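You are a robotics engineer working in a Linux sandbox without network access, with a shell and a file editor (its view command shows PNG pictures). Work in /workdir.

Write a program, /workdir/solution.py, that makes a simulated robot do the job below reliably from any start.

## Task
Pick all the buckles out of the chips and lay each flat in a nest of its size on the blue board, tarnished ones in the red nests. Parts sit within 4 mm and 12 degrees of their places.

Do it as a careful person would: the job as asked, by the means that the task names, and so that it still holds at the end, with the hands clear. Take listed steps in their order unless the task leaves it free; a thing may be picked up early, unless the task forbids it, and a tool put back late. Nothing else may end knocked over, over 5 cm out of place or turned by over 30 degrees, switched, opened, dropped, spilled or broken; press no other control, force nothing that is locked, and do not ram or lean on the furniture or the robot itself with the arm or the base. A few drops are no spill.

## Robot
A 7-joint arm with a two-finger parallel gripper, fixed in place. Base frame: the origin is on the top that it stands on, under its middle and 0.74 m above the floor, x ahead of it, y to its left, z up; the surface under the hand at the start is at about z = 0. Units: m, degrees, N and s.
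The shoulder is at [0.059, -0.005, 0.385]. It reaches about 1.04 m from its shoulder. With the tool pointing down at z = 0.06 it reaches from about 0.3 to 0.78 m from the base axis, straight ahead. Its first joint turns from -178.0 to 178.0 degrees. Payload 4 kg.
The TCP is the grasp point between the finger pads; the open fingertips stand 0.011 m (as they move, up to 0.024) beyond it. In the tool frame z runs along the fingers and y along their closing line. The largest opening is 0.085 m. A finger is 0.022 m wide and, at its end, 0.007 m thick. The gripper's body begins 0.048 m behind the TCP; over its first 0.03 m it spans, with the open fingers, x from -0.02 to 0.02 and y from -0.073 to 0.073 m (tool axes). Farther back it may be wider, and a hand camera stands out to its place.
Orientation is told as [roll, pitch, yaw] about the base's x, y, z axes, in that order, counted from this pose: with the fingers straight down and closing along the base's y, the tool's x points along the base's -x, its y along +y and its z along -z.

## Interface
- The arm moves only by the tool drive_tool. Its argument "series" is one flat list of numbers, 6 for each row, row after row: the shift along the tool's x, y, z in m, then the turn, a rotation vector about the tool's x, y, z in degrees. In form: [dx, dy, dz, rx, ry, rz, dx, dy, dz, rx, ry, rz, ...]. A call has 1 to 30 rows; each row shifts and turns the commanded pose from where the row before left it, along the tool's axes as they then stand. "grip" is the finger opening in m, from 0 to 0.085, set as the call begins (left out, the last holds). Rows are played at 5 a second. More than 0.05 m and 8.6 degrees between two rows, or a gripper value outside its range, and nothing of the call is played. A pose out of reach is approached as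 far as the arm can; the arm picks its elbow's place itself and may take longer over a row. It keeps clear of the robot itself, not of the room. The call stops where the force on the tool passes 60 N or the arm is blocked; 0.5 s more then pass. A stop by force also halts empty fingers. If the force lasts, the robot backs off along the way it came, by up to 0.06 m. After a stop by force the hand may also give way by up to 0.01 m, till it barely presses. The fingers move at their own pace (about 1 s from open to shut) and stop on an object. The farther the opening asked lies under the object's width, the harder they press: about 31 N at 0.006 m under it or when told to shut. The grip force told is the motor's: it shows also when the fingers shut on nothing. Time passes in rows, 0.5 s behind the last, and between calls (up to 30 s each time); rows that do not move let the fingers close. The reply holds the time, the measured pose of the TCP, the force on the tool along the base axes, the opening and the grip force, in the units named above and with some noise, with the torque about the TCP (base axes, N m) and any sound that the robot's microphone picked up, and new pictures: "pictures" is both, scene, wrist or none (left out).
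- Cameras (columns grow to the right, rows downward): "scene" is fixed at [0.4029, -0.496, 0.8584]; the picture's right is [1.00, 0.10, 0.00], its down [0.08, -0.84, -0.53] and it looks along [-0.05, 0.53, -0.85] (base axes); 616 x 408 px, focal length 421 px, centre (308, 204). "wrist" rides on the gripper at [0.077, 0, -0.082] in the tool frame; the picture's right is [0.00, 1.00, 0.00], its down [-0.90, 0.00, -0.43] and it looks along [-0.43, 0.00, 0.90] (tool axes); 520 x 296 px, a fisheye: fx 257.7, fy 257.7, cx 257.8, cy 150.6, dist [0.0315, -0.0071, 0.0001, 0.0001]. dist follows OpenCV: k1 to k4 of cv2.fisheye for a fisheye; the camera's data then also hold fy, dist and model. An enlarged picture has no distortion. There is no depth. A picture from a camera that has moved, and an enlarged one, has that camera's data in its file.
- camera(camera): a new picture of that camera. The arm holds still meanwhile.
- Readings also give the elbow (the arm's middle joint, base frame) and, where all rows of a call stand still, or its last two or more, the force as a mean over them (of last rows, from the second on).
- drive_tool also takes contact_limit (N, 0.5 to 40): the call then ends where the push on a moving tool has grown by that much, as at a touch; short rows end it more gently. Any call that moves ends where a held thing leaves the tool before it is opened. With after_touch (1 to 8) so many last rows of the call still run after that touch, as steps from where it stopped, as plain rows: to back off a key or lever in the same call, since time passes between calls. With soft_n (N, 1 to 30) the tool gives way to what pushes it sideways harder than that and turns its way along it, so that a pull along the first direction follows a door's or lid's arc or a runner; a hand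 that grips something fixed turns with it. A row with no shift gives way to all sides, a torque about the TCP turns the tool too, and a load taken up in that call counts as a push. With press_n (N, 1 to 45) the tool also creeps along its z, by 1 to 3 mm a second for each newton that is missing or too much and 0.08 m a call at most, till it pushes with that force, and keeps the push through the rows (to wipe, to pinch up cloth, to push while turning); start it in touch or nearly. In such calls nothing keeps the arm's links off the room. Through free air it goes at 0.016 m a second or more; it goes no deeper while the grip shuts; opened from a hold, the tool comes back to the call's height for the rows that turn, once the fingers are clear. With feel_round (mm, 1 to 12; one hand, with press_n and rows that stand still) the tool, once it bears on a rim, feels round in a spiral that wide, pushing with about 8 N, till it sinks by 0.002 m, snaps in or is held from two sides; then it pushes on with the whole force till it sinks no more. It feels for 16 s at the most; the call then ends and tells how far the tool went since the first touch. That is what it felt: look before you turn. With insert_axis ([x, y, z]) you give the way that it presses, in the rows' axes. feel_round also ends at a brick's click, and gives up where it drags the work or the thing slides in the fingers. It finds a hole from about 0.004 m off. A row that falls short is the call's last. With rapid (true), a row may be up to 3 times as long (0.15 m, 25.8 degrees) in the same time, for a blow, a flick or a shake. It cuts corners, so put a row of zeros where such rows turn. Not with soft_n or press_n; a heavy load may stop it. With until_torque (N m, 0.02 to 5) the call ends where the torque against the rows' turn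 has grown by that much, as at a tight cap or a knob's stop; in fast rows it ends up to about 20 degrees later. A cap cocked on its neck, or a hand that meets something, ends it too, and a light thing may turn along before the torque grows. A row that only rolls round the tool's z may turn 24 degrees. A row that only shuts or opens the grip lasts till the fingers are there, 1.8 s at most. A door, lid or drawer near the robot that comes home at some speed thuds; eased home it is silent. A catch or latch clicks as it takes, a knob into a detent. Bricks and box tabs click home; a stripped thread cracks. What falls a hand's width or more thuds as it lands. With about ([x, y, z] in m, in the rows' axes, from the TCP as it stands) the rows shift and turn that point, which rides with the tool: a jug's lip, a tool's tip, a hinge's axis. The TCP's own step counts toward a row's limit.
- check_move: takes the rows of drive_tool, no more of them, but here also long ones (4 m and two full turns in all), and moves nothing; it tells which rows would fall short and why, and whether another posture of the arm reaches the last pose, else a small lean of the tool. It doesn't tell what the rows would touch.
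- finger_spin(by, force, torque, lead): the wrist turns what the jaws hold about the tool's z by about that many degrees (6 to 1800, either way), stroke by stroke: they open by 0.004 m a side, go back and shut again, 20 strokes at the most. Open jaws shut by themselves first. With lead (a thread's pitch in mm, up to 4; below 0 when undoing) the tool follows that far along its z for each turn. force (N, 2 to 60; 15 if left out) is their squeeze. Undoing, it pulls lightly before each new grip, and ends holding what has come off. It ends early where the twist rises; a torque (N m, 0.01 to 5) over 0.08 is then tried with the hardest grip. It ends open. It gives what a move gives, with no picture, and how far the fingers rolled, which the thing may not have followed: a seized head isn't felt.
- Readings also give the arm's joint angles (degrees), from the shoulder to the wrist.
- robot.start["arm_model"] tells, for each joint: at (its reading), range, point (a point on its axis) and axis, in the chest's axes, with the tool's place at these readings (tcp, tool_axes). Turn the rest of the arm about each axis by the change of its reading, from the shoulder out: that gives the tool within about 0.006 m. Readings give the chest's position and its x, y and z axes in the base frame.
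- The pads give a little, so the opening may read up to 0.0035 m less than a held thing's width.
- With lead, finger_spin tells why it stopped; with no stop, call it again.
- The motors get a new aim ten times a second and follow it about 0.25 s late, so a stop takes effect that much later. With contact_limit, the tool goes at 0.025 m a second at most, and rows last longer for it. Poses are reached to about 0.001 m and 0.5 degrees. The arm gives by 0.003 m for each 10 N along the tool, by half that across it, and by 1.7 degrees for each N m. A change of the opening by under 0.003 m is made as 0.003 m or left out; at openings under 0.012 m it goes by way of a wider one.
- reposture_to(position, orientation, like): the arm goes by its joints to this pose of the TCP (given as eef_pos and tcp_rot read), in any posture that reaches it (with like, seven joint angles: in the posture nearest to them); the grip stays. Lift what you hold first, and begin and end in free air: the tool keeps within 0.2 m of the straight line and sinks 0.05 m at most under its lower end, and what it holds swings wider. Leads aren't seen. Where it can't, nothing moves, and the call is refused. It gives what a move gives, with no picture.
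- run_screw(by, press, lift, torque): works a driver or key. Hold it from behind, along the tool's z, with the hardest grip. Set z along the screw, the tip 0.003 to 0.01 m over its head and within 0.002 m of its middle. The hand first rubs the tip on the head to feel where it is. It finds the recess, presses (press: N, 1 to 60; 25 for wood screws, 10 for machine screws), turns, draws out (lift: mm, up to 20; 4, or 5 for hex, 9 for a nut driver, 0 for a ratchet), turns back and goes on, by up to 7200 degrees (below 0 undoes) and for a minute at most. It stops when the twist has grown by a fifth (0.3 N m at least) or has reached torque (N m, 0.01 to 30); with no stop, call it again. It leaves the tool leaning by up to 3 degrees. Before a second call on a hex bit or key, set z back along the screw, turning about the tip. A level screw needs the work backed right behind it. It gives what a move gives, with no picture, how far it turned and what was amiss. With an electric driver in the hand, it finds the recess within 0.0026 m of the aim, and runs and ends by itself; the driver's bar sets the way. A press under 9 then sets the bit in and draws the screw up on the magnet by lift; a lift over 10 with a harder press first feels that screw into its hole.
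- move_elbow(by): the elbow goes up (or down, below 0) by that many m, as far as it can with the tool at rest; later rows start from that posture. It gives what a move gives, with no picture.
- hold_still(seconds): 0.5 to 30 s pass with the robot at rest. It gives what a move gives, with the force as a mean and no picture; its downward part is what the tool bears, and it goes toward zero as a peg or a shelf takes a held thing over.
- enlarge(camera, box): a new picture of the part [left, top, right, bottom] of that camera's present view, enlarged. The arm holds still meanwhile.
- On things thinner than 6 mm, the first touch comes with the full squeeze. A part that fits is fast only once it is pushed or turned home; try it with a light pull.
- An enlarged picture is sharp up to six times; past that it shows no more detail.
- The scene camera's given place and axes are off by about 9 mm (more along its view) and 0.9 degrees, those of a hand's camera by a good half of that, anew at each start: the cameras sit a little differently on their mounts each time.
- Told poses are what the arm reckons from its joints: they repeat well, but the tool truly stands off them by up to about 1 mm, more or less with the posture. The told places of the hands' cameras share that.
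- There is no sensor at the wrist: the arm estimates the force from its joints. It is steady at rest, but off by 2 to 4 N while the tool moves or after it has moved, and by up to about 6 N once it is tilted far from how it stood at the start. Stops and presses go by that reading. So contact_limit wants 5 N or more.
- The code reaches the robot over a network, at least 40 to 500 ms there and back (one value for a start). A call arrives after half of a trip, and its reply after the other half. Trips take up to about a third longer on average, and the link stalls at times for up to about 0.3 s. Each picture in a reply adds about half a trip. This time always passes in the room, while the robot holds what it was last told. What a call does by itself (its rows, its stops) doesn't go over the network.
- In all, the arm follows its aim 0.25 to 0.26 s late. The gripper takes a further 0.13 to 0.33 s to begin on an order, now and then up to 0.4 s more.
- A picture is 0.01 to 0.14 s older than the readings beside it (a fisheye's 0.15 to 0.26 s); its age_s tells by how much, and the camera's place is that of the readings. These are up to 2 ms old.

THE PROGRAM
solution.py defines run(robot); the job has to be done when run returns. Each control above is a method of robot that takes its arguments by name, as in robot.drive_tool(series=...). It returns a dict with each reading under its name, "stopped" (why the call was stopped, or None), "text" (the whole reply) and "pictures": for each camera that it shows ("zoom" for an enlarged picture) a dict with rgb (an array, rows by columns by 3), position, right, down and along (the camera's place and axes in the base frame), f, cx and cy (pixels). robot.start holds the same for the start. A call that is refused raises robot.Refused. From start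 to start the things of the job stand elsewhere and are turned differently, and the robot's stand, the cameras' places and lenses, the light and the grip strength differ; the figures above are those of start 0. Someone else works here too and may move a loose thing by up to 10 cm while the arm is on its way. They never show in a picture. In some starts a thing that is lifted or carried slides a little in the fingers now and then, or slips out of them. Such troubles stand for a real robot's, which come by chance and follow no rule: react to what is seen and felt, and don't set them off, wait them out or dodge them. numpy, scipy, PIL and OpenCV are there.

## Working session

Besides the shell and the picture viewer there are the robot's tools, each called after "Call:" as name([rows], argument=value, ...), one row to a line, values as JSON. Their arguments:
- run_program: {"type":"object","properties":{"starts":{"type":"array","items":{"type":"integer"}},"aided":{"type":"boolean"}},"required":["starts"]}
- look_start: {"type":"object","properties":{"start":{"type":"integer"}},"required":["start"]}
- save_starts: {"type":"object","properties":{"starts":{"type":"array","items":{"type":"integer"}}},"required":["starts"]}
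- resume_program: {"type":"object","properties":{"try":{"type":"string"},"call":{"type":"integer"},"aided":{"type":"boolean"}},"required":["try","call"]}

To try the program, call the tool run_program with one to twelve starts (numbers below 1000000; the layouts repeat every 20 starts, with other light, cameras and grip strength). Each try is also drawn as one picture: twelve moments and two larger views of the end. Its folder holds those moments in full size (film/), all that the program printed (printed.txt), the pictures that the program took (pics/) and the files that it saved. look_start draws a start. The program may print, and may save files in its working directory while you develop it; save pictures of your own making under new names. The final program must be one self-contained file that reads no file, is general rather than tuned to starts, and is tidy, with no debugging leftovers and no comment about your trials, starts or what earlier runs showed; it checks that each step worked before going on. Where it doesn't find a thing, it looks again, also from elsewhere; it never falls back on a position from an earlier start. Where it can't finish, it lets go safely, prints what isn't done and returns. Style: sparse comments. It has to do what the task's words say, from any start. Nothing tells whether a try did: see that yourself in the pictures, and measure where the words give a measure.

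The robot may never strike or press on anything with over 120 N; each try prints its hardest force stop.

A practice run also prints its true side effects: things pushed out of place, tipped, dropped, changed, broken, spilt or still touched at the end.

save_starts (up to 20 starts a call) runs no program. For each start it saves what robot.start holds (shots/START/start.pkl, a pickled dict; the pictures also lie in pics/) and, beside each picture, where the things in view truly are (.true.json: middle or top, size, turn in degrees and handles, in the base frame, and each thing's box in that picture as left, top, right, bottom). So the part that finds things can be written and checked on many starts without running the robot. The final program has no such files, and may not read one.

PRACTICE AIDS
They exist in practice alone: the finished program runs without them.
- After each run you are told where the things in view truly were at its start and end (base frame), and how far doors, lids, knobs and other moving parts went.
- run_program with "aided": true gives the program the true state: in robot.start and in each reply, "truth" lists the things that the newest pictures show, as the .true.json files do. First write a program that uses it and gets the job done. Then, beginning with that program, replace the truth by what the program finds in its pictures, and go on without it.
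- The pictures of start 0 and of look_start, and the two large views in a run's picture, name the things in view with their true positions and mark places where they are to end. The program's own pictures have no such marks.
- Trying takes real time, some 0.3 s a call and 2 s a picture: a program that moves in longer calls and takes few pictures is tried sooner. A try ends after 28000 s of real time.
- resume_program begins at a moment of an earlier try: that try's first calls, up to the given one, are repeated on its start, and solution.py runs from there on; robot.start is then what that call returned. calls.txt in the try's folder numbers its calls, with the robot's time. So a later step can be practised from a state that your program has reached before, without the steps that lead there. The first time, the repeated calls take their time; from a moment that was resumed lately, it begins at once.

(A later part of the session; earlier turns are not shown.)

```bash
cd /workdir && ls && wc -l src/* && cat build.py && cat src/a_geometry.py src/b_robot.py
```

```text
ba0.py
build.py
cal.pkl
core.py
data.py
fitboard.py
fitbuckle.py
fp.py
head.py
keep_011.py
kin.py
lg.sh
lh.sh
lib.py
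m.py
pics
runs
shots
solution.py
src
src_011
src_014
start0
sub.py
t1.py
t10.py
t11.py
t12.py
t13.py
t14.py
t15.py
t16.py
t17.py
t18.py
t19.py
t2.py
t20.py
t21.py
t22.py
t23.py
t24.py
t25.py
t26.py
t27.py
t28.py
t29.py
t3.py
t30.py
t4.py
t5.py
t6.py
t7.py
t8.py
t9.py
truemount.pkl
v
why.py
x_chips.py
x_collect.py
x_exp.py
x_hard.py
x_tidy.py
  137 src/a_geometry.py
  130 src/b_robot.py
  177 src/c_view.py
  271 src/d_kit.py
  228 src/e_buckle.py
  220 src/f_arm.py
  169 src/g_grip.py
  530 src/h_job.py
 1862 total
import sys, glob, re
DEV = '''
import time as _time
_LOG = []
def note(*a):
    if not _LOG: _LOG.extend([open('log.txt', 'w'), _time.time()])
    _LOG[0].write('%4d ' % (_time.time() - _LOG[1]) + ' '.join(str(x) for x in a) + '\\n'); _LOG[0].flush()
    if _time.time() - _LOG[1] > LIMIT: raise KeyboardInterrupt
LIMIT = 3600
def truth(job, point, nest=None):
    things = [k for k in job.arm.shot.get('truth') or [] if apart(k['centre'], point) < 0.03]
    if not things: return ''
    k = min(things, key=lambda k: np.linalg.norm(k['centre'] - point))
    if nest: return f"| TRUE {((job.room.board.pose @ nest.seat).local(k['centre']) / MM).round(1)} yaw {wrap(k['yaw'] - job.room.board.pose.yaw):.0f} tilt {k['tilt']} z {k['foot_top_z']}"
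    return f"| true {k['name'][:4]} {(np.array(k['centre']) / MM).round()} yaw {k['yaw']} tilt {k['tilt']}"
np.set_printoptions(suppress=True, linewidth=200, legacy='1.25')
'''
TAIL = '''
_run = run
def run(robot):
    try: _run(robot)
    except KeyboardInterrupt: print('TIME LIMIT')
    except Exception:
        import traceback; open('error.txt', 'w').write(traceback.format_exc()); print('CRASH', traceback.format_exc().splitlines()[-1])
'''
parts = sorted(glob.glob('/workdir/src/[a-y]_*.py'))
text = ''.join(open(p).read() for p in parts)
mode = sys.argv[1] if len(sys.argv) > 1 else 'dev'
if mode == 'final':
    open('/workdir/solution.py', 'w').write(''.join(l for l in text.splitlines(True) if '# DEV' not in l))
else:
    open('/workdir/core.py', 'w').write(text + '\n\ndef note(*a): print(*a)\nnp.set_printoptions(suppress=True, linewidth=200, legacy="1.25")\n')
    if mode != 'core':
        open('/workdir/solution.py', 'w').write(text + DEV + (open(mode).read() if mode != 'dev' else '') + TAIL)
"""Picks the buckles out of the chips and lays each in a nest of its size on the blue board."""
import contextlib
import copy
import itertools

import cv2
import numpy as np
from scipy import fft
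from scipy.optimize import least_squares
from scipy.spatial.transform import Rotation

MM = 0.001
UP = np.array([0.0, 0.0, 1.0])
DOWN = np.diag([-1.0, 1.0, -1.0])


# ---------------------------------------------------------------- geometry

def turn(vector):
    return cv2.Rodrigues(np.asarray(vector, float))[0]


def turn_vector(R):
    return Rotation.from_matrix(R).as_rotvec()


def about(axis, degrees):
    return turn(np.eye(3)['xyz'.index(axis)] * np.radians(degrees))


def unit(v):
    return v / (np.linalg.norm(v, axis=-1, keepdims=True) + 1e-12)


def bearing(v):
    return np.degrees(np.arctan2(v[1], v[0]))


def wrap(degrees):
    return (degrees + 180) % 360 - 180


def apart(a, b):
    return np.hypot(a[0] - b[0], a[1] - b[1])


def swing(a, b):
    """The rotation vector of the shortest turn from direction a to direction b."""
    axis = np.cross(a, b)
    return unit(axis) * np.arctan2(np.linalg.norm(axis), a @ b)


def aimed(heading, lean=0.0):
    """Tool axes with the camera looking along the heading and the wrist leaning that way."""
    return about('z', heading) @ DOWN @ about('y', lean)


class Pose:
    def __init__(self, p=(0, 0, 0), R=np.eye(3)):
        self.p, self.R = np.array(p, float), R

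    def __matmul__(self, other):
        return Pose(self(other.p), self.R @ other.R)

    def __call__(self, points):
        return np.asarray(points) @ self.R.T + self.p

    def local(self, points):
        return (np.asarray(points) - self.p) @ self.R

    def inverse(self):
        return Pose(-self.p @ self.R, self.R.T)

    def shifted(self, by):
        return Pose(self.p + by, self.R)

    def at_height(self, z):
        return Pose((self.p[0], self.p[1], z), self.R)

    def nudged(self, by):
        return self @ Pose(by[:3], turn(by[3:6]))

    @property
    def yaw(self):
        return bearing((turn(swing(self.R[:, 2], UP)) @ self.R)[:, 0])

    @property
    def tilt(self):
        return np.degrees(np.arccos(np.clip(self.R[2, 2], -1, 1)))


def box(xs, ys, zs):
    return np.sort([xs, ys, zs], axis=1).T


def box_gap(points, corners):
    d = np.maximum(corners[0] - points, points - corners[1])
    return np.linalg.norm(np.maximum(d, 0), axis=-1) + np.minimum(d.max(-1), 0)


def box_points(corners, step):
    axes = [np.linspace(a, b, 2 + int((b - a) / step)) for a, b in corners.T]
    grid = np.stack(np.meshgrid(*axes), -1).reshape(-1, 3)
    return grid[box_gap(grid, corners) > -1e-9]


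def hidden(eye, points, boxes):
    """Which of the points lie behind one of the boxes."""
    slope = 1 / (eye - points + 1e-12)
    result = np.zeros(len(points), bool)
    for low, high in boxes:
        a, b = (low + 0.15 * MM - points) * slope, (high - 0.15 * MM - points) * slope
        enter, leave = np.minimum(a, b).max(1), np.maximum(a, b).min(1)
        result |= (leave > enter) & (leave > 0) & (enter < 1)
    return result


def rounded(half_width, y0, y1, r0, r1, step):
    """Points round a rounded rectangle, with their outward normals."""
    corners = [(half_width - r1, y1 - r1, r1), (r1 - half_width, y1 - r1, r1),
               (r0 - half_width, y0 + r0, r0), (half_width - r0, y0 + r0, r0)]
    points, normals = [], []
    for i, (x, y, r) in enumerate(corners):
        count = max(1, round(r * np.pi / 2 / step))
        for angle in (i + (np.arange(count) + 0.5) / count) * np.pi / 2:
            normals.append(np.array([np.cos(angle), np.sin(angle)]))
            points.append((x, y) + r * normals[-1])
        normal = np.array([np.cos((i + 1) * np.pi / 2), np.sin((i + 1) * np.pi / 2)])
        x2, y2, r2 = corners[(i + 1) % 4]
        a, b = (x, y) + r * normal, (x2, y2) + r2 * normal
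        count = round(np.linalg.norm(b - a) / step)
        for share in (np.arange(count) + 0.5) / max(count, 1):
            normals.append(normal)
            points.append(a + share * (b - a))
    return np.array(points), np.array(normals)


# ---------------------------------------------------------------- the robot's own shape

SHOULDER = np.array([0.06, 0.0, 0.385])
UPPER_ARM, FOREARM, WRIST_TO_TCP = 0.421, 0.314, 0.31
BASE_PLATE = box((-0.08, 0.12), (-0.13, 0.22), (0.0685, 0.10))
BASE_POSTS = [((0.0, 0.0), 0.115, 0.0, 0.07), ((0.06, 0.0), 0.06, 0.1, 0.45),
              ((-0.058, 0.175), 0.034, 0.1, 1.2), ((-0.058, 0.175), 0.045, 0.1, 0.108)]
CAMERA = Pose((0.0768, 0.0, -0.0814), about('y', -25.5) @ about('z', 90))
WIDE_OPEN = 0.085
PAD = 0.011


def fingertip(opening):
    """How far the fingertips stand beyond the TCP."""
    return 0.011 + 0.05715 * (np.sqrt(1 - (opening / 0.1143 - 0.0924) ** 2) - 0.759)


def hand_boxes(opening):
    tip, inner, links = fingertip(opening), opening / 2, 0.052 + opening / 4
    boxes = [box((-PAD, PAD), (s * inner, s * (inner + 0.0075)), (tip - 0.038, tip)) for s in (-1, 1)]
    boxes += [box((-0.0135, 0.0135), (s * inner, s * (inner + 0.02)), (-0.04, tip - 0.036)) for s in (-1, 1)]
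    return boxes + [box((-0.0175, 0.0175), (-links, links), (-0.057, -0.036)),
                    box((-0.0195, 0.0195), (-links, links), (-0.10, -0.057)),
                    box((-0.035, 0.035), (-0.035, 0.035), (-0.16, -0.10)),
                    box((0.058, 0.096), (-0.016, 0.016), (-0.10, -0.066)),
                    box((0.03, 0.08), (-0.05, 0.05), (-0.165, -0.14)),
                    box((-0.052, -0.033), (-0.017, 0.017), (-0.117, -0.08))]


class Hand:
    """The hand and wrist as points with radii, in the tool frame."""
    shapes = {}

    def __init__(self, opening):
        boxes = hand_boxes(opening)
        self.fingers = np.vstack([box_points(b, 0.004) for b in boxes[:2]])
        ends = np.vstack([box_points(b, 1.5 * MM) for b in boxes[:2]])
        self.tips = ends[ends[:, 2] > fingertip(opening) - 0.013]
        self.soles = ends[ends[:, 2] > fingertip(opening) - 1e-6][::3]
        body = np.vstack([box_points(b, 0.008) for b in boxes[2:]])
        wrist = [(0, 0, z) for z in np.arange(-0.19, -0.33, -0.02)]
        self.body = np.vstack([body, wrist])
        self.radii = np.r_[np.zeros(len(body)), np.full(len(wrist), 0.048)]

    @classmethod
    def at(cls, opening):
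        key = round(opening / MM)
        if key not in cls.shapes:
            cls.shapes[key] = cls(key * MM)
        return cls.shapes[key]


def wrist_of(tool):
    return tool.p - WRIST_TO_TCP * tool.R[:, 2]


def high_elbow(tool):
    """The highest place of the elbow, from the shoulder."""
    arm = wrist_of(tool) - SHOULDER
    span = np.linalg.norm(arm)
    along = min((UPPER_ARM ** 2 - FOREARM ** 2 + span ** 2) / (2 * span), UPPER_ARM)
    return unit(arm) * along + unit(UP - arm * arm[2] / span ** 2) * np.sqrt(UPPER_ARM ** 2 - along ** 2)


def within_reach(tool):
    """Whether the arm gets there without folding its wrist too far or tipping back over its shoulder."""
    arm, elbow = wrist_of(tool) - SHOULDER, high_elbow(tool)
    return (0.256 < np.linalg.norm(arm) < 0.715 and np.hypot(*arm[:2]) > 0.17 and elbow[:2] @ unit(arm[:2]) > 0.06
            and unit(arm - elbow) @ tool.R[:, 2] > np.cos(np.radians(108)))


def base_gap(points):
    gap = box_gap(points, BASE_PLATE)
    for centre, radius, bottom, top in BASE_POSTS:
        beside = np.linalg.norm(points[:, :2] - centre, axis=1) - radius
        gap = np.minimum(gap, np.maximum.reduce([beside, bottom - points[:, 2], points[:, 2] - top]))
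    return gap


def lean_and_heading(R):
    lean = swing(-UP, R[:, 2])
    return lean, bearing(-(turn(-lean) @ R)[:, 0])


def azimuth(tool):
    return bearing(wrist_of(tool) - SHOULDER)


def winding(tool):
    """The hand's heading against the arm's; the last joint ends where it passes 0 or 360."""
    return (lean_and_heading(tool.R)[1] - azimuth(tool)) % 360


def between(a, b, step, degrees, twist=None):
    """Evenly spaced poses from a to b, the heading changing by twist on the way."""
    (lean_a, heading_a), (lean_b, heading_b) = lean_and_heading(a.R), lean_and_heading(b.R)
    if twist is None:
        twist = wrap(heading_b - heading_a)
    angle = np.hypot(twist, np.degrees(np.linalg.norm(lean_b - lean_a))) * 1.05
    count = max(1, int(np.ceil(max(np.linalg.norm(b.p - a.p) / step, angle / degrees))))
    return [Pose(a.p + s * (b.p - a.p), turn(lean_a + s * (lean_b - lean_a)) @ aimed(heading_a + s * twist))
            for s in np.arange(1, count + 1) / count]


def way_between(a, b, step=0.035, degrees=8):
    """The poses from one stop to another, each given as a pose and its winding."""
    return between(a[0], b[0], step, degrees, b[1] - a[1] + wrap(azimuth(b[0]) - azimuth(a[0])))


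def stops_between(a, b, count, spread, random):
    """Stops drawn round the way from a to b, the smallest detours first."""
    leans, stops = [lean_and_heading(stop[0].R)[0] for stop in (a, b)], []
    for share in random.uniform(-0.3, 1.3, count):
        along, leaning, wound = np.clip(share + random.normal(0, (0, 0.3, 0.3)), 0, 1)
        place = a[0].p + along * (b[0].p - a[0].p) + spread * (random.normal(size=3) + 0.7 * UP)
        lean = turn((leans[0] + leaning * (leans[1] - leans[0])) * min(random.uniform(0, 1.5), 1))
        wound = a[1] + wound * (b[1] - a[1])
        stops.append((Pose(place, lean @ aimed(wound + azimuth(Pose(place, lean @ DOWN)))), wound))
    return sorted(stops, key=lambda stop: effort(a, stop) + effort(stop, b))


def effort(a, b):
    return np.linalg.norm(np.r_[a[0].p - b[0].p, 0.3 * (a[0].R[:, 2] - b[0].R[:, 2]), (a[1] - b[1]) / 500])


def rows_along(start, path):
    steps = [a.inverse() @ b for a, b in zip([start] + path, path)]
    return [[float(x) for x in np.r_[s.p, np.degrees(turn_vector(s.R))]] for s in steps]
```

```bash
cd /workdir && cat src/c_view.py src/d_kit.py
```

```text
# ---------------------------------------------------------------- pictures

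class View:
    """A picture with its camera; mount corrects the camera's told pose and gains its colour cast."""

    def __init__(self, picture, tool=None, opening=WIDE_OPEN, mount=np.zeros(6), gains=np.ones(3)):
        axes = np.array([picture['right'], picture['down'], picture['along']], float).T
        u, _, vt = np.linalg.svd(axes)
        self.told = Pose(picture['position'], u @ vt)
        self.rgb = (picture['rgb'] * gains).astype(np.float32)
        self.f, self.centre = picture['f'], np.array([picture['cx'], picture['cy']])
        self.dist = picture['dist'] if picture.get('model') == 'fisheye' else None
        self.size = np.array(self.rgb.shape[1::-1])
        self.tool, self.opening, self.mount = tool, opening, mount
        self.cache = {}

    @property
    def pose(self):
        return self.told.nudged(self.mount)

    def project(self, points, pose=None):
        q = (pose or self.pose).local(points)
        if self.dist is None:
            return self.centre + self.f * q[..., :2] / np.maximum(q[..., 2:], 1e-4)
        r = np.linalg.norm(q[..., :2], axis=-1, keepdims=True) + 1e-12
        angle = np.arctan2(r, q[..., 2:])
        bent = angle * np.polyval([*self.dist[::-1], 1], angle ** 2)
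        return self.centre + self.f * q[..., :2] * bent / r

    def inside(self, pixels, margin=2):
        return ((pixels > margin) & (pixels < self.size - 1 - margin)).all(-1)

    def shows(self, points):
        """Which points are in the picture and not behind the hand or the base plate."""
        eye = self.pose.p
        seen = self.inside(self.project(points)) & ~hidden(eye, points, [BASE_PLATE])
        if self.tool is not None:
            grown = [b + [[-MM], [MM]] for b in hand_boxes(self.opening)[:6]]
            seen &= ~hidden(self.tool.local(eye), self.tool.local(points), grown)
        return seen

    def sample(self, image, pixels):
        pixels = np.asarray(pixels, np.float32)
        if pixels.size == 0:
            return np.zeros(pixels.shape[:-1] + image.shape[2:])
        if pixels.ndim == 2:
            return self.sample(image, pixels[None])[0]
        return cv2.remap(image, pixels[..., 0], pixels[..., 1], cv2.INTER_LINEAR, borderMode=cv2.BORDER_REPLICATE)

    def colour(self, name):
        if 'blue' not in self.cache:
            smooth = cv2.GaussianBlur(self.rgb / 255, (0, 0), 0.8)
            hue, saturation, value = cv2.split(cv2.cvtColor(smooth, cv2.COLOR_RGB2HSV))
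            for key, middle, spread, least in COLOURS:
                mask = (np.abs(wrap(hue - middle)) < spread) & (saturation > least) & (value > 0.07)
                self.cache[key] = mask.astype(np.float32)
            self.cache['chip'] = np.maximum(self.cache['pink'], self.cache['teal'])
            self.cache['board'] = np.maximum(self.cache['blue'], self.cache['red'])
            red, green, blue = cv2.split(np.log(smooth + 0.05))
            self.cache['redness'] = np.log((smooth[..., 0] + 0.1) / (smooth[..., 1] + 0.1))
            self.cache['tarnish'] = np.minimum((red - blue) / 2, green - blue)
        return self.cache[name]

    @property
    def gradients(self):
        """The structure tensor of the logarithmic colours."""
        if 'gradients' not in self.cache:
            image = cv2.GaussianBlur(np.log(self.rgb + 20), (0, 0), 0.9)
            gy, gx = np.gradient(image, axis=(0, 1))
            self.cache['gradients'] = np.dstack([(gx * gx).mean(2), (gx * gy).mean(2), (gy * gy).mean(2)])
        return self.cache['gradients']

    def edge_strength(self, pixels, normals):
        xx, xy, yy = np.moveaxis(self.sample(self.gradients, pixels), -1, 0)
        nx, ny = normals[..., 0], normals[..., 1]
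        across = np.maximum(xx * nx * nx + 2 * xy * nx * ny + yy * ny * ny, 0)
        return np.maximum(np.sqrt(across) - np.sqrt(np.maximum(xx + yy - across, 0)), 0)

    def outline(self, points, tangents, pose=None):
        pixels = self.project(points, pose)
        along = unit(self.project(points + 1e-4 * tangents, pose) - pixels)
        return pixels, along[:, ::-1] * (1, -1)


COLOURS = [('blue', 225, 22, 0.25), ('red', 5, 15, 0.45), ('pink', 346, 11, 0.36), ('teal', 168, 24, 0.40)]


def fit_edges(model, start, spread, reaches, contrast):
    """Moves the parameters until the model's edges lie on the pictures' edges.

    model(x) gives (view, camera pose, points, tangents) for each picture; spread is how far
    each parameter is expected to be from start, and reaches how many metres to search."""
    x = np.array(start, float)
    spread = np.asarray(spread, float)
    for reach in reaches:
        now = model(x)
        tried = [model(x + d) for d in np.diag(spread * 1e-3)]
        slopes, offsets, likelihoods, widths = [], [], [], []
        for i, (view, camera, points, tangents) in enumerate(now):
            if len(points) == 0:
                continue
            pixels, normals = view.outline(points, tangents, camera)
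            width = max(0.7, reach * view.f / np.linalg.norm(points.mean(0) - camera.p) / 2)
            steps = np.linspace(-2.5 * width, 2.5 * width, 41)
            profile = view.edge_strength(pixels[:, None] + steps[:, None] * normals[:, None], normals[:, None])
            profile = cv2.GaussianBlur(profile.astype(np.float32), (5, 1), 0.25 / (steps[1] - steps[0]) + 0.3)
            before, middle, after = profile[:, :-2], profile[:, 1:-1], profile[:, 2:]
            peak = (middle > before) & (middle >= after) & view.inside(pixels)[:, None]
            shift = np.clip((after - before) / (4 * middle - 2 * before - 2 * after + 1e-9), -0.5, 0.5)
            offsets.append(steps[1:-1] + shift * (steps[1] - steps[0]))
            likelihoods.append(peak * middle ** 2 / (middle ** 2 + contrast ** 2) * (1 + np.minimum(middle / contrast, 4)) / 3)
            slopes.append(np.stack([((view.project(t[i][2], t[i][1]) - pixels) * normals).sum(1) for t in tried], 1) * 1e3)
            widths.append(np.full(len(points), width))
        if not slopes:
            break
        J, offset, likelihood = np.vstack(slopes), np.vstack(offsets), np.vstack(likelihoods)
        width, step = np.concatenate(widths), np.zeros(len(x))
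        for _ in range(4):
            weight = likelihood * np.exp(-0.5 * ((offset - (J @ step)[:, None]) / width[:, None]) ** 2)
            weight /= (weight.sum(1, keepdims=True) + 0.15) * (2 * width[:, None]) ** 2
            normal = J.T @ (J * weight.sum(1, keepdims=True)) + np.eye(len(x))
            step = np.linalg.solve(normal, J.T @ (weight * offset).sum(1) - (x - start) / spread)
        x += step * spread
    return x


def edge_support(view, points, tangents, contrast):
    """For each point, from 0 to 1, how clearly an edge of its direction runs through it."""
    pixels, normals = view.outline(points, tangents)
    strength = view.edge_strength(pixels, normals)
    return strength ** 2 / (strength ** 2 + contrast ** 2)


def best_outline(poses, points, inward, views):
    """The pose at which a grey or white thing's outline parts it best from the green table."""
    total = np.zeros(len(poses))
    for view in views:
        seen = view.shows(poses[len(poses) // 2](points))
        for side in (1, -1):
            places = np.stack([pose(points[seen] + side * inward[seen]) for pose in poses])
            total += side * np.clip(view.sample(view.colour('redness'), view.project(places)), -0.2, 0.02).sum(1)
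    return poses[int(total.argmax())]


def floor_grid(centre, half, step, z):
    xs = np.arange(-half, half + step / 2, step)
    x, y = np.meshgrid(xs + centre[0], xs + centre[1])
    return np.dstack([x, y, np.full_like(x, z)])


def colour_map(views, name, grid):
    """On a grid of places, the share of the pictures that show that colour there, and where any shows them."""
    total, count = np.zeros(grid.shape[:2], np.float32), np.zeros(grid.shape[:2], np.float32)
    for view in views:
        seen = view.shows(grid.reshape(-1, 3)).reshape(grid.shape[:2])
        total += seen * view.sample(view.colour(name), view.project(grid))
        count += seen
    return total / np.maximum(count, 1), count > 0


def best_placement(grid, maps, pattern, half):
    """The level pose at which pattern(x, y), one weight for each map, agrees best with the maps."""
    step = grid[0, 1, 0] - grid[0, 0, 0]
    cells = int(half / step)
    patch = floor_grid((0, 0), cells * step, step, 0)
    stack = cv2.copyMakeBorder(np.dstack(maps).astype(np.float32), *[cells] * 4, cv2.BORDER_CONSTANT)
    best = (-np.inf, None)
    for yaw in range(0, 360, 3):
        local = patch @ about('z', yaw)
        template = np.dstack(pattern(local[..., 0], local[..., 1])).astype(np.float32)
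        _, score, _, (column, row) = cv2.minMaxLoc(cv2.matchTemplate(stack, template, cv2.TM_CCORR))
        score /= np.maximum(template, 0).sum()
        if score > best[0]:
            best = (score, Pose(grid[row, column] * (1, 1, 0), about('z', yaw)))
    return best


# ---------------------------------------------------------------- board and tray

SIZES = {'small': np.array([28.0, 33.0, 4.0]) * MM, 'medium': np.array([35.0, 41.3, 5.0]) * MM,
         'large': np.array([45.0, 53.1, 6.0]) * MM}
BOARD_HALF = np.array([0.1495, 0.129])
BOARD_TOP, SEAT, REST, WALL_TOP = 0.0114, 0.0163, 0.018, 0.0242
NEST_PITCH = 0.0722
NEST_ROWS = [('small', -0.09395), ('small', -0.04197), ('medium', 0.01615), ('large', 0.0865)]
RELIEF_CELLS = 1240
BOARD_CONTRAST = 0.02
TRAY_HALF, TRAY_RIM, TRAY_FLOOR, CHIP_TOP = np.array([0.1825, 0.139]), 0.036, 0.002, 0.018


class Nest:
    def __init__(self, size, x, y, red):
        self.size, self.red = size, red
        self.place = np.array([x, y, 0.0])
        self.seat = Pose(self.place + (REST + SIZES[size][2] / 2) * UP)
        self.kind = 'tarnished' if red else size
        self.buckle, self.tries, self.grips = None, 0, None
        width, length, _ = SIZES[size] / 2
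        outer, end, gap, pad = width + 4.37 * MM, length + 4.45 * MM, 0.55 * length, width - 3.25 * MM
        self.half = np.array([outer, end])
        top, stub, wall, bevel = 2.15 * MM, 3.76 * MM, 3.47 * MM, WALL_TOP - 3.3 * MM
        self.boxes = [box((-pad, pad), (-length, length), (0, SEAT))]
        lines = []
        for s in (-1, 1):
            self.boxes += [box((-outer, outer), (s * end, s * (end - top)), (0, WALL_TOP)),
                           box((-outer, outer), (s * end, s * (end - wall)), (0, bevel))]
            for y, z, half in ((end, WALL_TOP, outer), (end - top, WALL_TOP, pad), (end, BOARD_TOP, outer),
                               (end - wall, SEAT, pad)):
                lines.append(((-0.9 * half, s * y, z), (0.9 * half, s * y, z), 8))
            lines.append(((s * pad, -gap, SEAT), (s * pad, gap, SEAT), 8))
            for t in (-1, 1):
                self.boxes += [box((t * outer, t * (outer - top)), (s * gap, s * end), (0, WALL_TOP)),
                               box((t * outer, t * (outer - stub)), (s * gap, s * end), (0, bevel))]
                for x, z in ((outer, WALL_TOP), (outer - top, WALL_TOP), (outer - stub, BOARD_TOP), (outer, BOARD_TOP)):
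                    lines.append(((t * x, s * (gap + MM), z), (t * x, s * (end - 4.5 * MM), z), 4))
                lines.append(((t * (outer - 0.6 * MM), s * gap, WALL_TOP), (t * (outer - 1.4 * MM), s * gap, WALL_TOP), 2))
        self.boxes = [b + self.place for b in self.boxes]
        self.points = np.vstack([np.linspace(a, b, n) for a, b, n in lines]) + self.place
        self.tangents = np.vstack([[unit(np.subtract(b, a))] * n for a, b, n in lines])


class Board:
    """The board's x runs along its rows of nests, its y from the small nests to the large."""

    def __init__(self, pose):
        self.pose = pose
        self.nests = [Nest(size, (column - 1.5) * NEST_PITCH, y, row == 0 and column >= 2)
                      for row, (size, y) in enumerate(NEST_ROWS) for column in range(4)]
        self.relief = np.zeros((RELIEF_CELLS, RELIEF_CELLS), np.float32)
        for corners in [np.array([(*-BOARD_HALF, 0), (*BOARD_HALF, BOARD_TOP)])] + [b for n in self.nests for b in n.boxes]:
            (x0, y0), (x1, y1) = self.cells(corners + [[-0.4 * MM], [0.4 * MM]])
            self.relief[x0:x1 + 1, y0:y1 + 1] = np.maximum(self.relief[x0:x1 + 1, y0:y1 + 1], corners[1, 2])

    @staticmethod
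    def cells(local):
        return np.clip(local[:, :2] / (0.25 * MM) + RELIEF_CELLS / 2, 0, RELIEF_CELLS - 1).astype(int)

    def height(self, points):
        return self.relief[tuple(self.cells(self.pose.local(points)).T)]

    @classmethod
    def find(cls, views):
        grid = floor_grid((0.2, 0), 0.7, 0.005, SEAT)
        blue, seen = colour_map(views, 'blue', grid)
        red = colour_map(views, 'red', grid)[0]
        red_nests = [n for n in cls(Pose()).nests if n.red]

        def pattern(x, y):
            beyond = np.maximum(abs(x) - BOARD_HALF[0], abs(y) - BOARD_HALF[1])
            nests = sum((abs(x - n.place[0]) < n.half[0]) & (abs(y - n.place[1]) < n.half[1]) for n in red_nests)
            return (beyond < 0) * (1.0 - nests) - 2.0 * ((beyond > 0) & (beyond < 0.02)), 8.0 * nests

        score, pose = best_placement(grid, [(blue - 0.3) * seen / 0.7, red], pattern, 0.23)
        note('board', round(score, 2), pose.p.round(3), round(pose.yaw))  # DEV
        return cls(pose) if score > 0.3 else None

    def edges(self, view, nests, pose=None):
        """The points and tangents of those nests that the picture shows, in the board's frame."""
        pose = pose or self.pose
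        eye, points, tangents = pose.local(view.pose.p), [], []
        for nest in nests:
            near = [n for n in self.nests if apart(n.place, nest.place) < 0.071]
            seen = ~hidden(eye, nest.points, [b for n in near for b in n.boxes])
            points.append(nest.points[seen])
            tangents.append(nest.tangents[seen])
        points, tangents = np.vstack(points), np.vstack(tangents)
        plain = cv2.erode(view.colour('board'), np.ones((5, 5)))
        seen = view.shows(pose(points)) & (view.sample(plain, view.project(pose(points))) > 0.9)
        return points[seen], tangents[seen]

    def align(self, view, nests, reach):
        """The shift along the board that lays these nests best on the picture's edges, or None."""
        points, tangents = self.edges(view, nests)
        if len(points) < 40:
            return None
        shifts = floor_grid((0, 0), reach, max(reach / 35, 0.25 * MM), 0).reshape(-1, 3)
        _, normals = view.outline(self.pose(points), tangents @ self.pose.R.T)
        strength = view.edge_strength(view.project(self.pose(points + shifts[:, None])), normals)
        return shifts[(strength ** 2 / (strength ** 2 + BOARD_CONTRAST ** 2)).mean(1).argmax()]

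    def refine(self, view, nests, pose, spread, reaches):
        points, tangents = self.edges(view, nests, pose)
        camera = view.pose

        def model(x):
            moved = pose.nudged(x)
            return [(view, camera, moved(points), tangents @ moved.R.T)]

        return pose.nudged(fit_edges(model, np.zeros(6), spread, reaches, BOARD_CONTRAST))

    def seen_in(self, view, point):
        """The board's pose as this picture shows it near the point."""
        nests = [n for n in self.nests if apart(self.pose(n.place), point) < 0.1]
        return self.refine(view, nests, self.pose, [0.7 * MM, 0.7 * MM, 0.4 * MM, 1e-4, 1e-4, 0.002],
                           np.array([0.8, 0.6, 0.5]) * MM)

    def sighting(self, view, reach):
        """Points of the board and where the picture shows them, or None."""
        shifts = [(nest.place + SEAT * UP, self.align(view, [nest], reach)) for nest in self.nests]
        shifts = [(place, shift) for place, shift in shifts if shift is not None]
        if len(shifts) < 4:
            return None
        places, shifts = map(np.array, zip(*shifts))
        pixels = view.project(self.pose(places + shifts))
        spread = np.array([0.02, 0.02, 0.01, 0.01, 0.01, 0.04])
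        fit = least_squares(lambda x: np.r_[(view.project(self.pose.nudged(x)(places)) - pixels).ravel(), x / spread],
                            np.r_[np.median(shifts, axis=0), 0, 0, 0], x_scale=spread, loss='soft_l1')
        pose = self.refine(view, self.nests, self.pose.nudged(fit.x), spread, np.array([1.5, 1, 1, 0.7, 0.7]) * MM)
        points, tangents = self.edges(view, self.nests, pose)
        support = edge_support(view, pose(points), tangents @ pose.R.T, BOARD_CONTRAST).mean()
        note('  board view', len(places), len(points), support.round(2), pose.p.round(4), round(pose.yaw, 2), round(pose.tilt, 2))  # DEV
        return (view, points[::5], view.project(pose(points[::5]))) if support > 0.45 else None

    def calibrate(self, views, mount):
        """Fits the board's pose and the camera's mount to pictures from several sides."""
        for reach in (0.024, 0.005):
            sightings = [s for s in (self.sighting(view, reach) for view in views) if s]
            if len(sightings) < 3:
                return False

            def misses(x):
                pose = self.pose.nudged([x[6], x[7], 0, 0, 0, x[8]])
                return [(view.project(pose(points), view.told.nudged(x)) - pixels) / view.f
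                        * np.linalg.norm(pose(points.mean(0)) - view.told.p) for view, points, pixels in sightings]

            def residuals(x):
                return np.concatenate([np.r_[m.mean(0) / (0.5 * MM), (m - m.mean(0)).ravel() / (0.1 * MM * len(m) ** 0.5)]
                                       for m in misses(x)] + [x[:3] / 0.004, x[3:6] / 0.006])

            x = least_squares(residuals, np.r_[mount, 0, 0, 0], x_scale=0.01).x
            worst = max(np.linalg.norm(m, axis=1).mean() for m in misses(x))
            note('calibrated', (x[:3] / MM).round(2), np.degrees(x[3:6]).round(2), 'miss', [(np.linalg.norm(m, axis=1).mean() / MM).round(2) for m in misses(x)])  # DEV
            mount[:] = x[:6]
            self.pose = self.pose.nudged([x[6], x[7], 0, 0, 0, x[8]])
        note('board at', self.pose.p.round(4), round(self.pose.yaw, 2))  # DEV
        return worst < 1.5 * MM


class Tray:
    """The tray's x runs along its length, its y away from the robot."""

    def __init__(self, pose):
        self.pose = pose if pose.R[:, 1] @ pose.p > 0 else pose @ Pose(R=about('z', 180))

    @classmethod
    def find(cls, views):
        grid = floor_grid((0.3, 0), 0.65, 0.004, 0.01)
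        chips, seen = colour_map(views, 'chip', grid)
        chips += colour_map(views, 'red', grid)[0]
        heap = np.minimum(cv2.GaussianBlur(cv2.morphologyEx(chips, cv2.MORPH_CLOSE, np.ones((7, 7))), (0, 0), 1) / 0.2, 1)

        def pattern(x, y):
            beyond = np.maximum(abs(x) - TRAY_HALF[0], abs(y) - TRAY_HALF[1])
            return [1.0 * (beyond < -0.01) - 2.0 * ((beyond > 0.005) & (beyond < 0.035))]

        score, pose = best_placement(grid, [(heap - 0.3) * seen / 0.7], pattern, 0.28)
        note('tray', round(score, 2), pose.p.round(3), round(pose.yaw))  # DEV
        return cls(pose) if score > 0.3 else None

    def align(self, views, steps):
        points, normals = rounded(TRAY_HALF[0], -TRAY_HALF[1], TRAY_HALF[1], 0.012, 0.012, 0.01)
        points, normals = np.c_[points, np.full(len(points), TRAY_RIM)], np.c_[normals, np.zeros(len(points))]
        for step in steps:
            tries = [self.pose.nudged(np.array([x, y, 0, 0, 0, 4 * yaw]) * step)
                     for x, y, yaw in itertools.product(range(-3, 4), range(-3, 4), range(-2, 3))]
            self.pose = best_outline(tries, points, -step * normals, views)
        note('tray aligned', self.pose.p.round(4), round(self.pose.yaw, 1))  # DEV

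    def gains(self, views):
        """The factors on red, green and blue that make the tray's floor grey."""
        floor = self.pose(floor_grid((0, 0), 0.11, 0.002, 0.005).reshape(-1, 3))
        colours = np.vstack([view.sample(view.rgb, view.project(floor[view.shows(floor)])) for view in views])
        high, low = colours.max(1), colours.min(1)
        grey = colours[(low > 0.75 * high) & (low > 40) & (high < 235)]
        return np.median(grey.mean(1, keepdims=True) / grey, axis=0) if len(grey) > 100 else np.ones(3)

    def holds(self, point, margin=0.0):
        return (np.abs(self.pose.local(point)[..., :2]) < TRAY_HALF - margin).all(-1)


class Sheet:
    """The leaning card behind the board; its frame lies at the middle of its lower edge, z up its face."""

    def __init__(self, board):
        self.foot = board.pose @ Pose((0.14, 0.168, 0))
        self.half = 0.33

    @property
    def pose(self):
        return self.foot @ Pose(R=about('x', -21))

    def align(self, views):
        self.half = 0.212
        lean = about('x', -21)
        lower = [((x, 0, 0), (0, 0, 1)) for x in np.linspace(-0.2, 0.2, 40)]
        sides = [((s * self.half, 0, z), (-s, 0, 0)) for s in (-1, 1) for z in np.linspace(0.01, 0.16, 20)]
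        points, inward = (np.array(part) @ lean.T for part in zip(*lower, *sides))
        for step, count in ((0.005, 22), (0.002, 5)):
            tries = [self.foot.nudged(np.array([x, y, 0, 0, 0, 5 * yaw]) * step)
                     for x, y, yaw in itertools.product(range(-count, count + 1), range(-5, 6), range(-3, 4))]
            self.foot = best_outline(tries, points, 0.004 * inward, views)

    def gap(self, points):
        x, y, z = self.pose.local(points).T
        outside = np.array([abs(x) - self.half, -y, z - 0.305])
        return np.linalg.norm(np.maximum(outside, 0), axis=0) + np.minimum(outside.max(0), 0)


class Room:
    """What is known of the things that the hand has to keep clear of."""

    def __init__(self):
        self.board = self.tray = self.sheet = None

    def ground(self, points):
        """The height of the table, tray or board under the points."""
        tray = np.where(self.tray.holds(points, 0.011), TRAY_FLOOR, TRAY_RIM * self.tray.holds(points, -0.002))
        return np.maximum(tray, self.board.height(points))

    def rise(self, points):
        """How far the points have to rise to be above the ground."""
        return (self.ground(points) - points[:, 2]).max()

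    def gap(self, points):
        gap = np.minimum(base_gap(points), points[:, 2])
        if self.tray:
            beyond = (np.abs(self.tray.pose.local(points)[:, :2]) - TRAY_HALF).max(1)
            gap = np.minimum.reduce([gap, np.maximum(np.abs(beyond + 0.004) - 0.004, points[:, 2] - TRAY_RIM),
                                     np.maximum(beyond, points[:, 2] - CHIP_TOP - 0.008)])
        if self.board:
            local = self.board.pose.local(points)
            gap = np.minimum.reduce([gap, box_gap(local, box((-0.14, 0.14), (-0.12, 0.12), (0, WALL_TOP))),
                                     box_gap(local, np.array([(*-BOARD_HALF, 0), (*BOARD_HALF, BOARD_TOP)])),
                                     self.sheet.gap(points), 0.355 - local[:, 1], local[:, 0] + 0.35])
        return gap

    def body_gap(self, tool, opening):
        """The room round all of the hand but the fingers, which only have to keep off the robot."""
        hand = Hand.at(opening)
        return min((self.gap(tool(hand.body)) - hand.radii).min(), base_gap(tool(hand.fingers)).min())

    def clearance(self, tool, opening, load=np.zeros((0, 3))):
        return min(self.body_gap(tool, opening), self.gap(tool(np.vstack([Hand.at(opening).fingers, load]))).min())

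    def admits(self, tool, *openings):
        return within_reach(tool) and all(self.body_gap(tool, opening) > 2.2 * MM for opening in openings)
```

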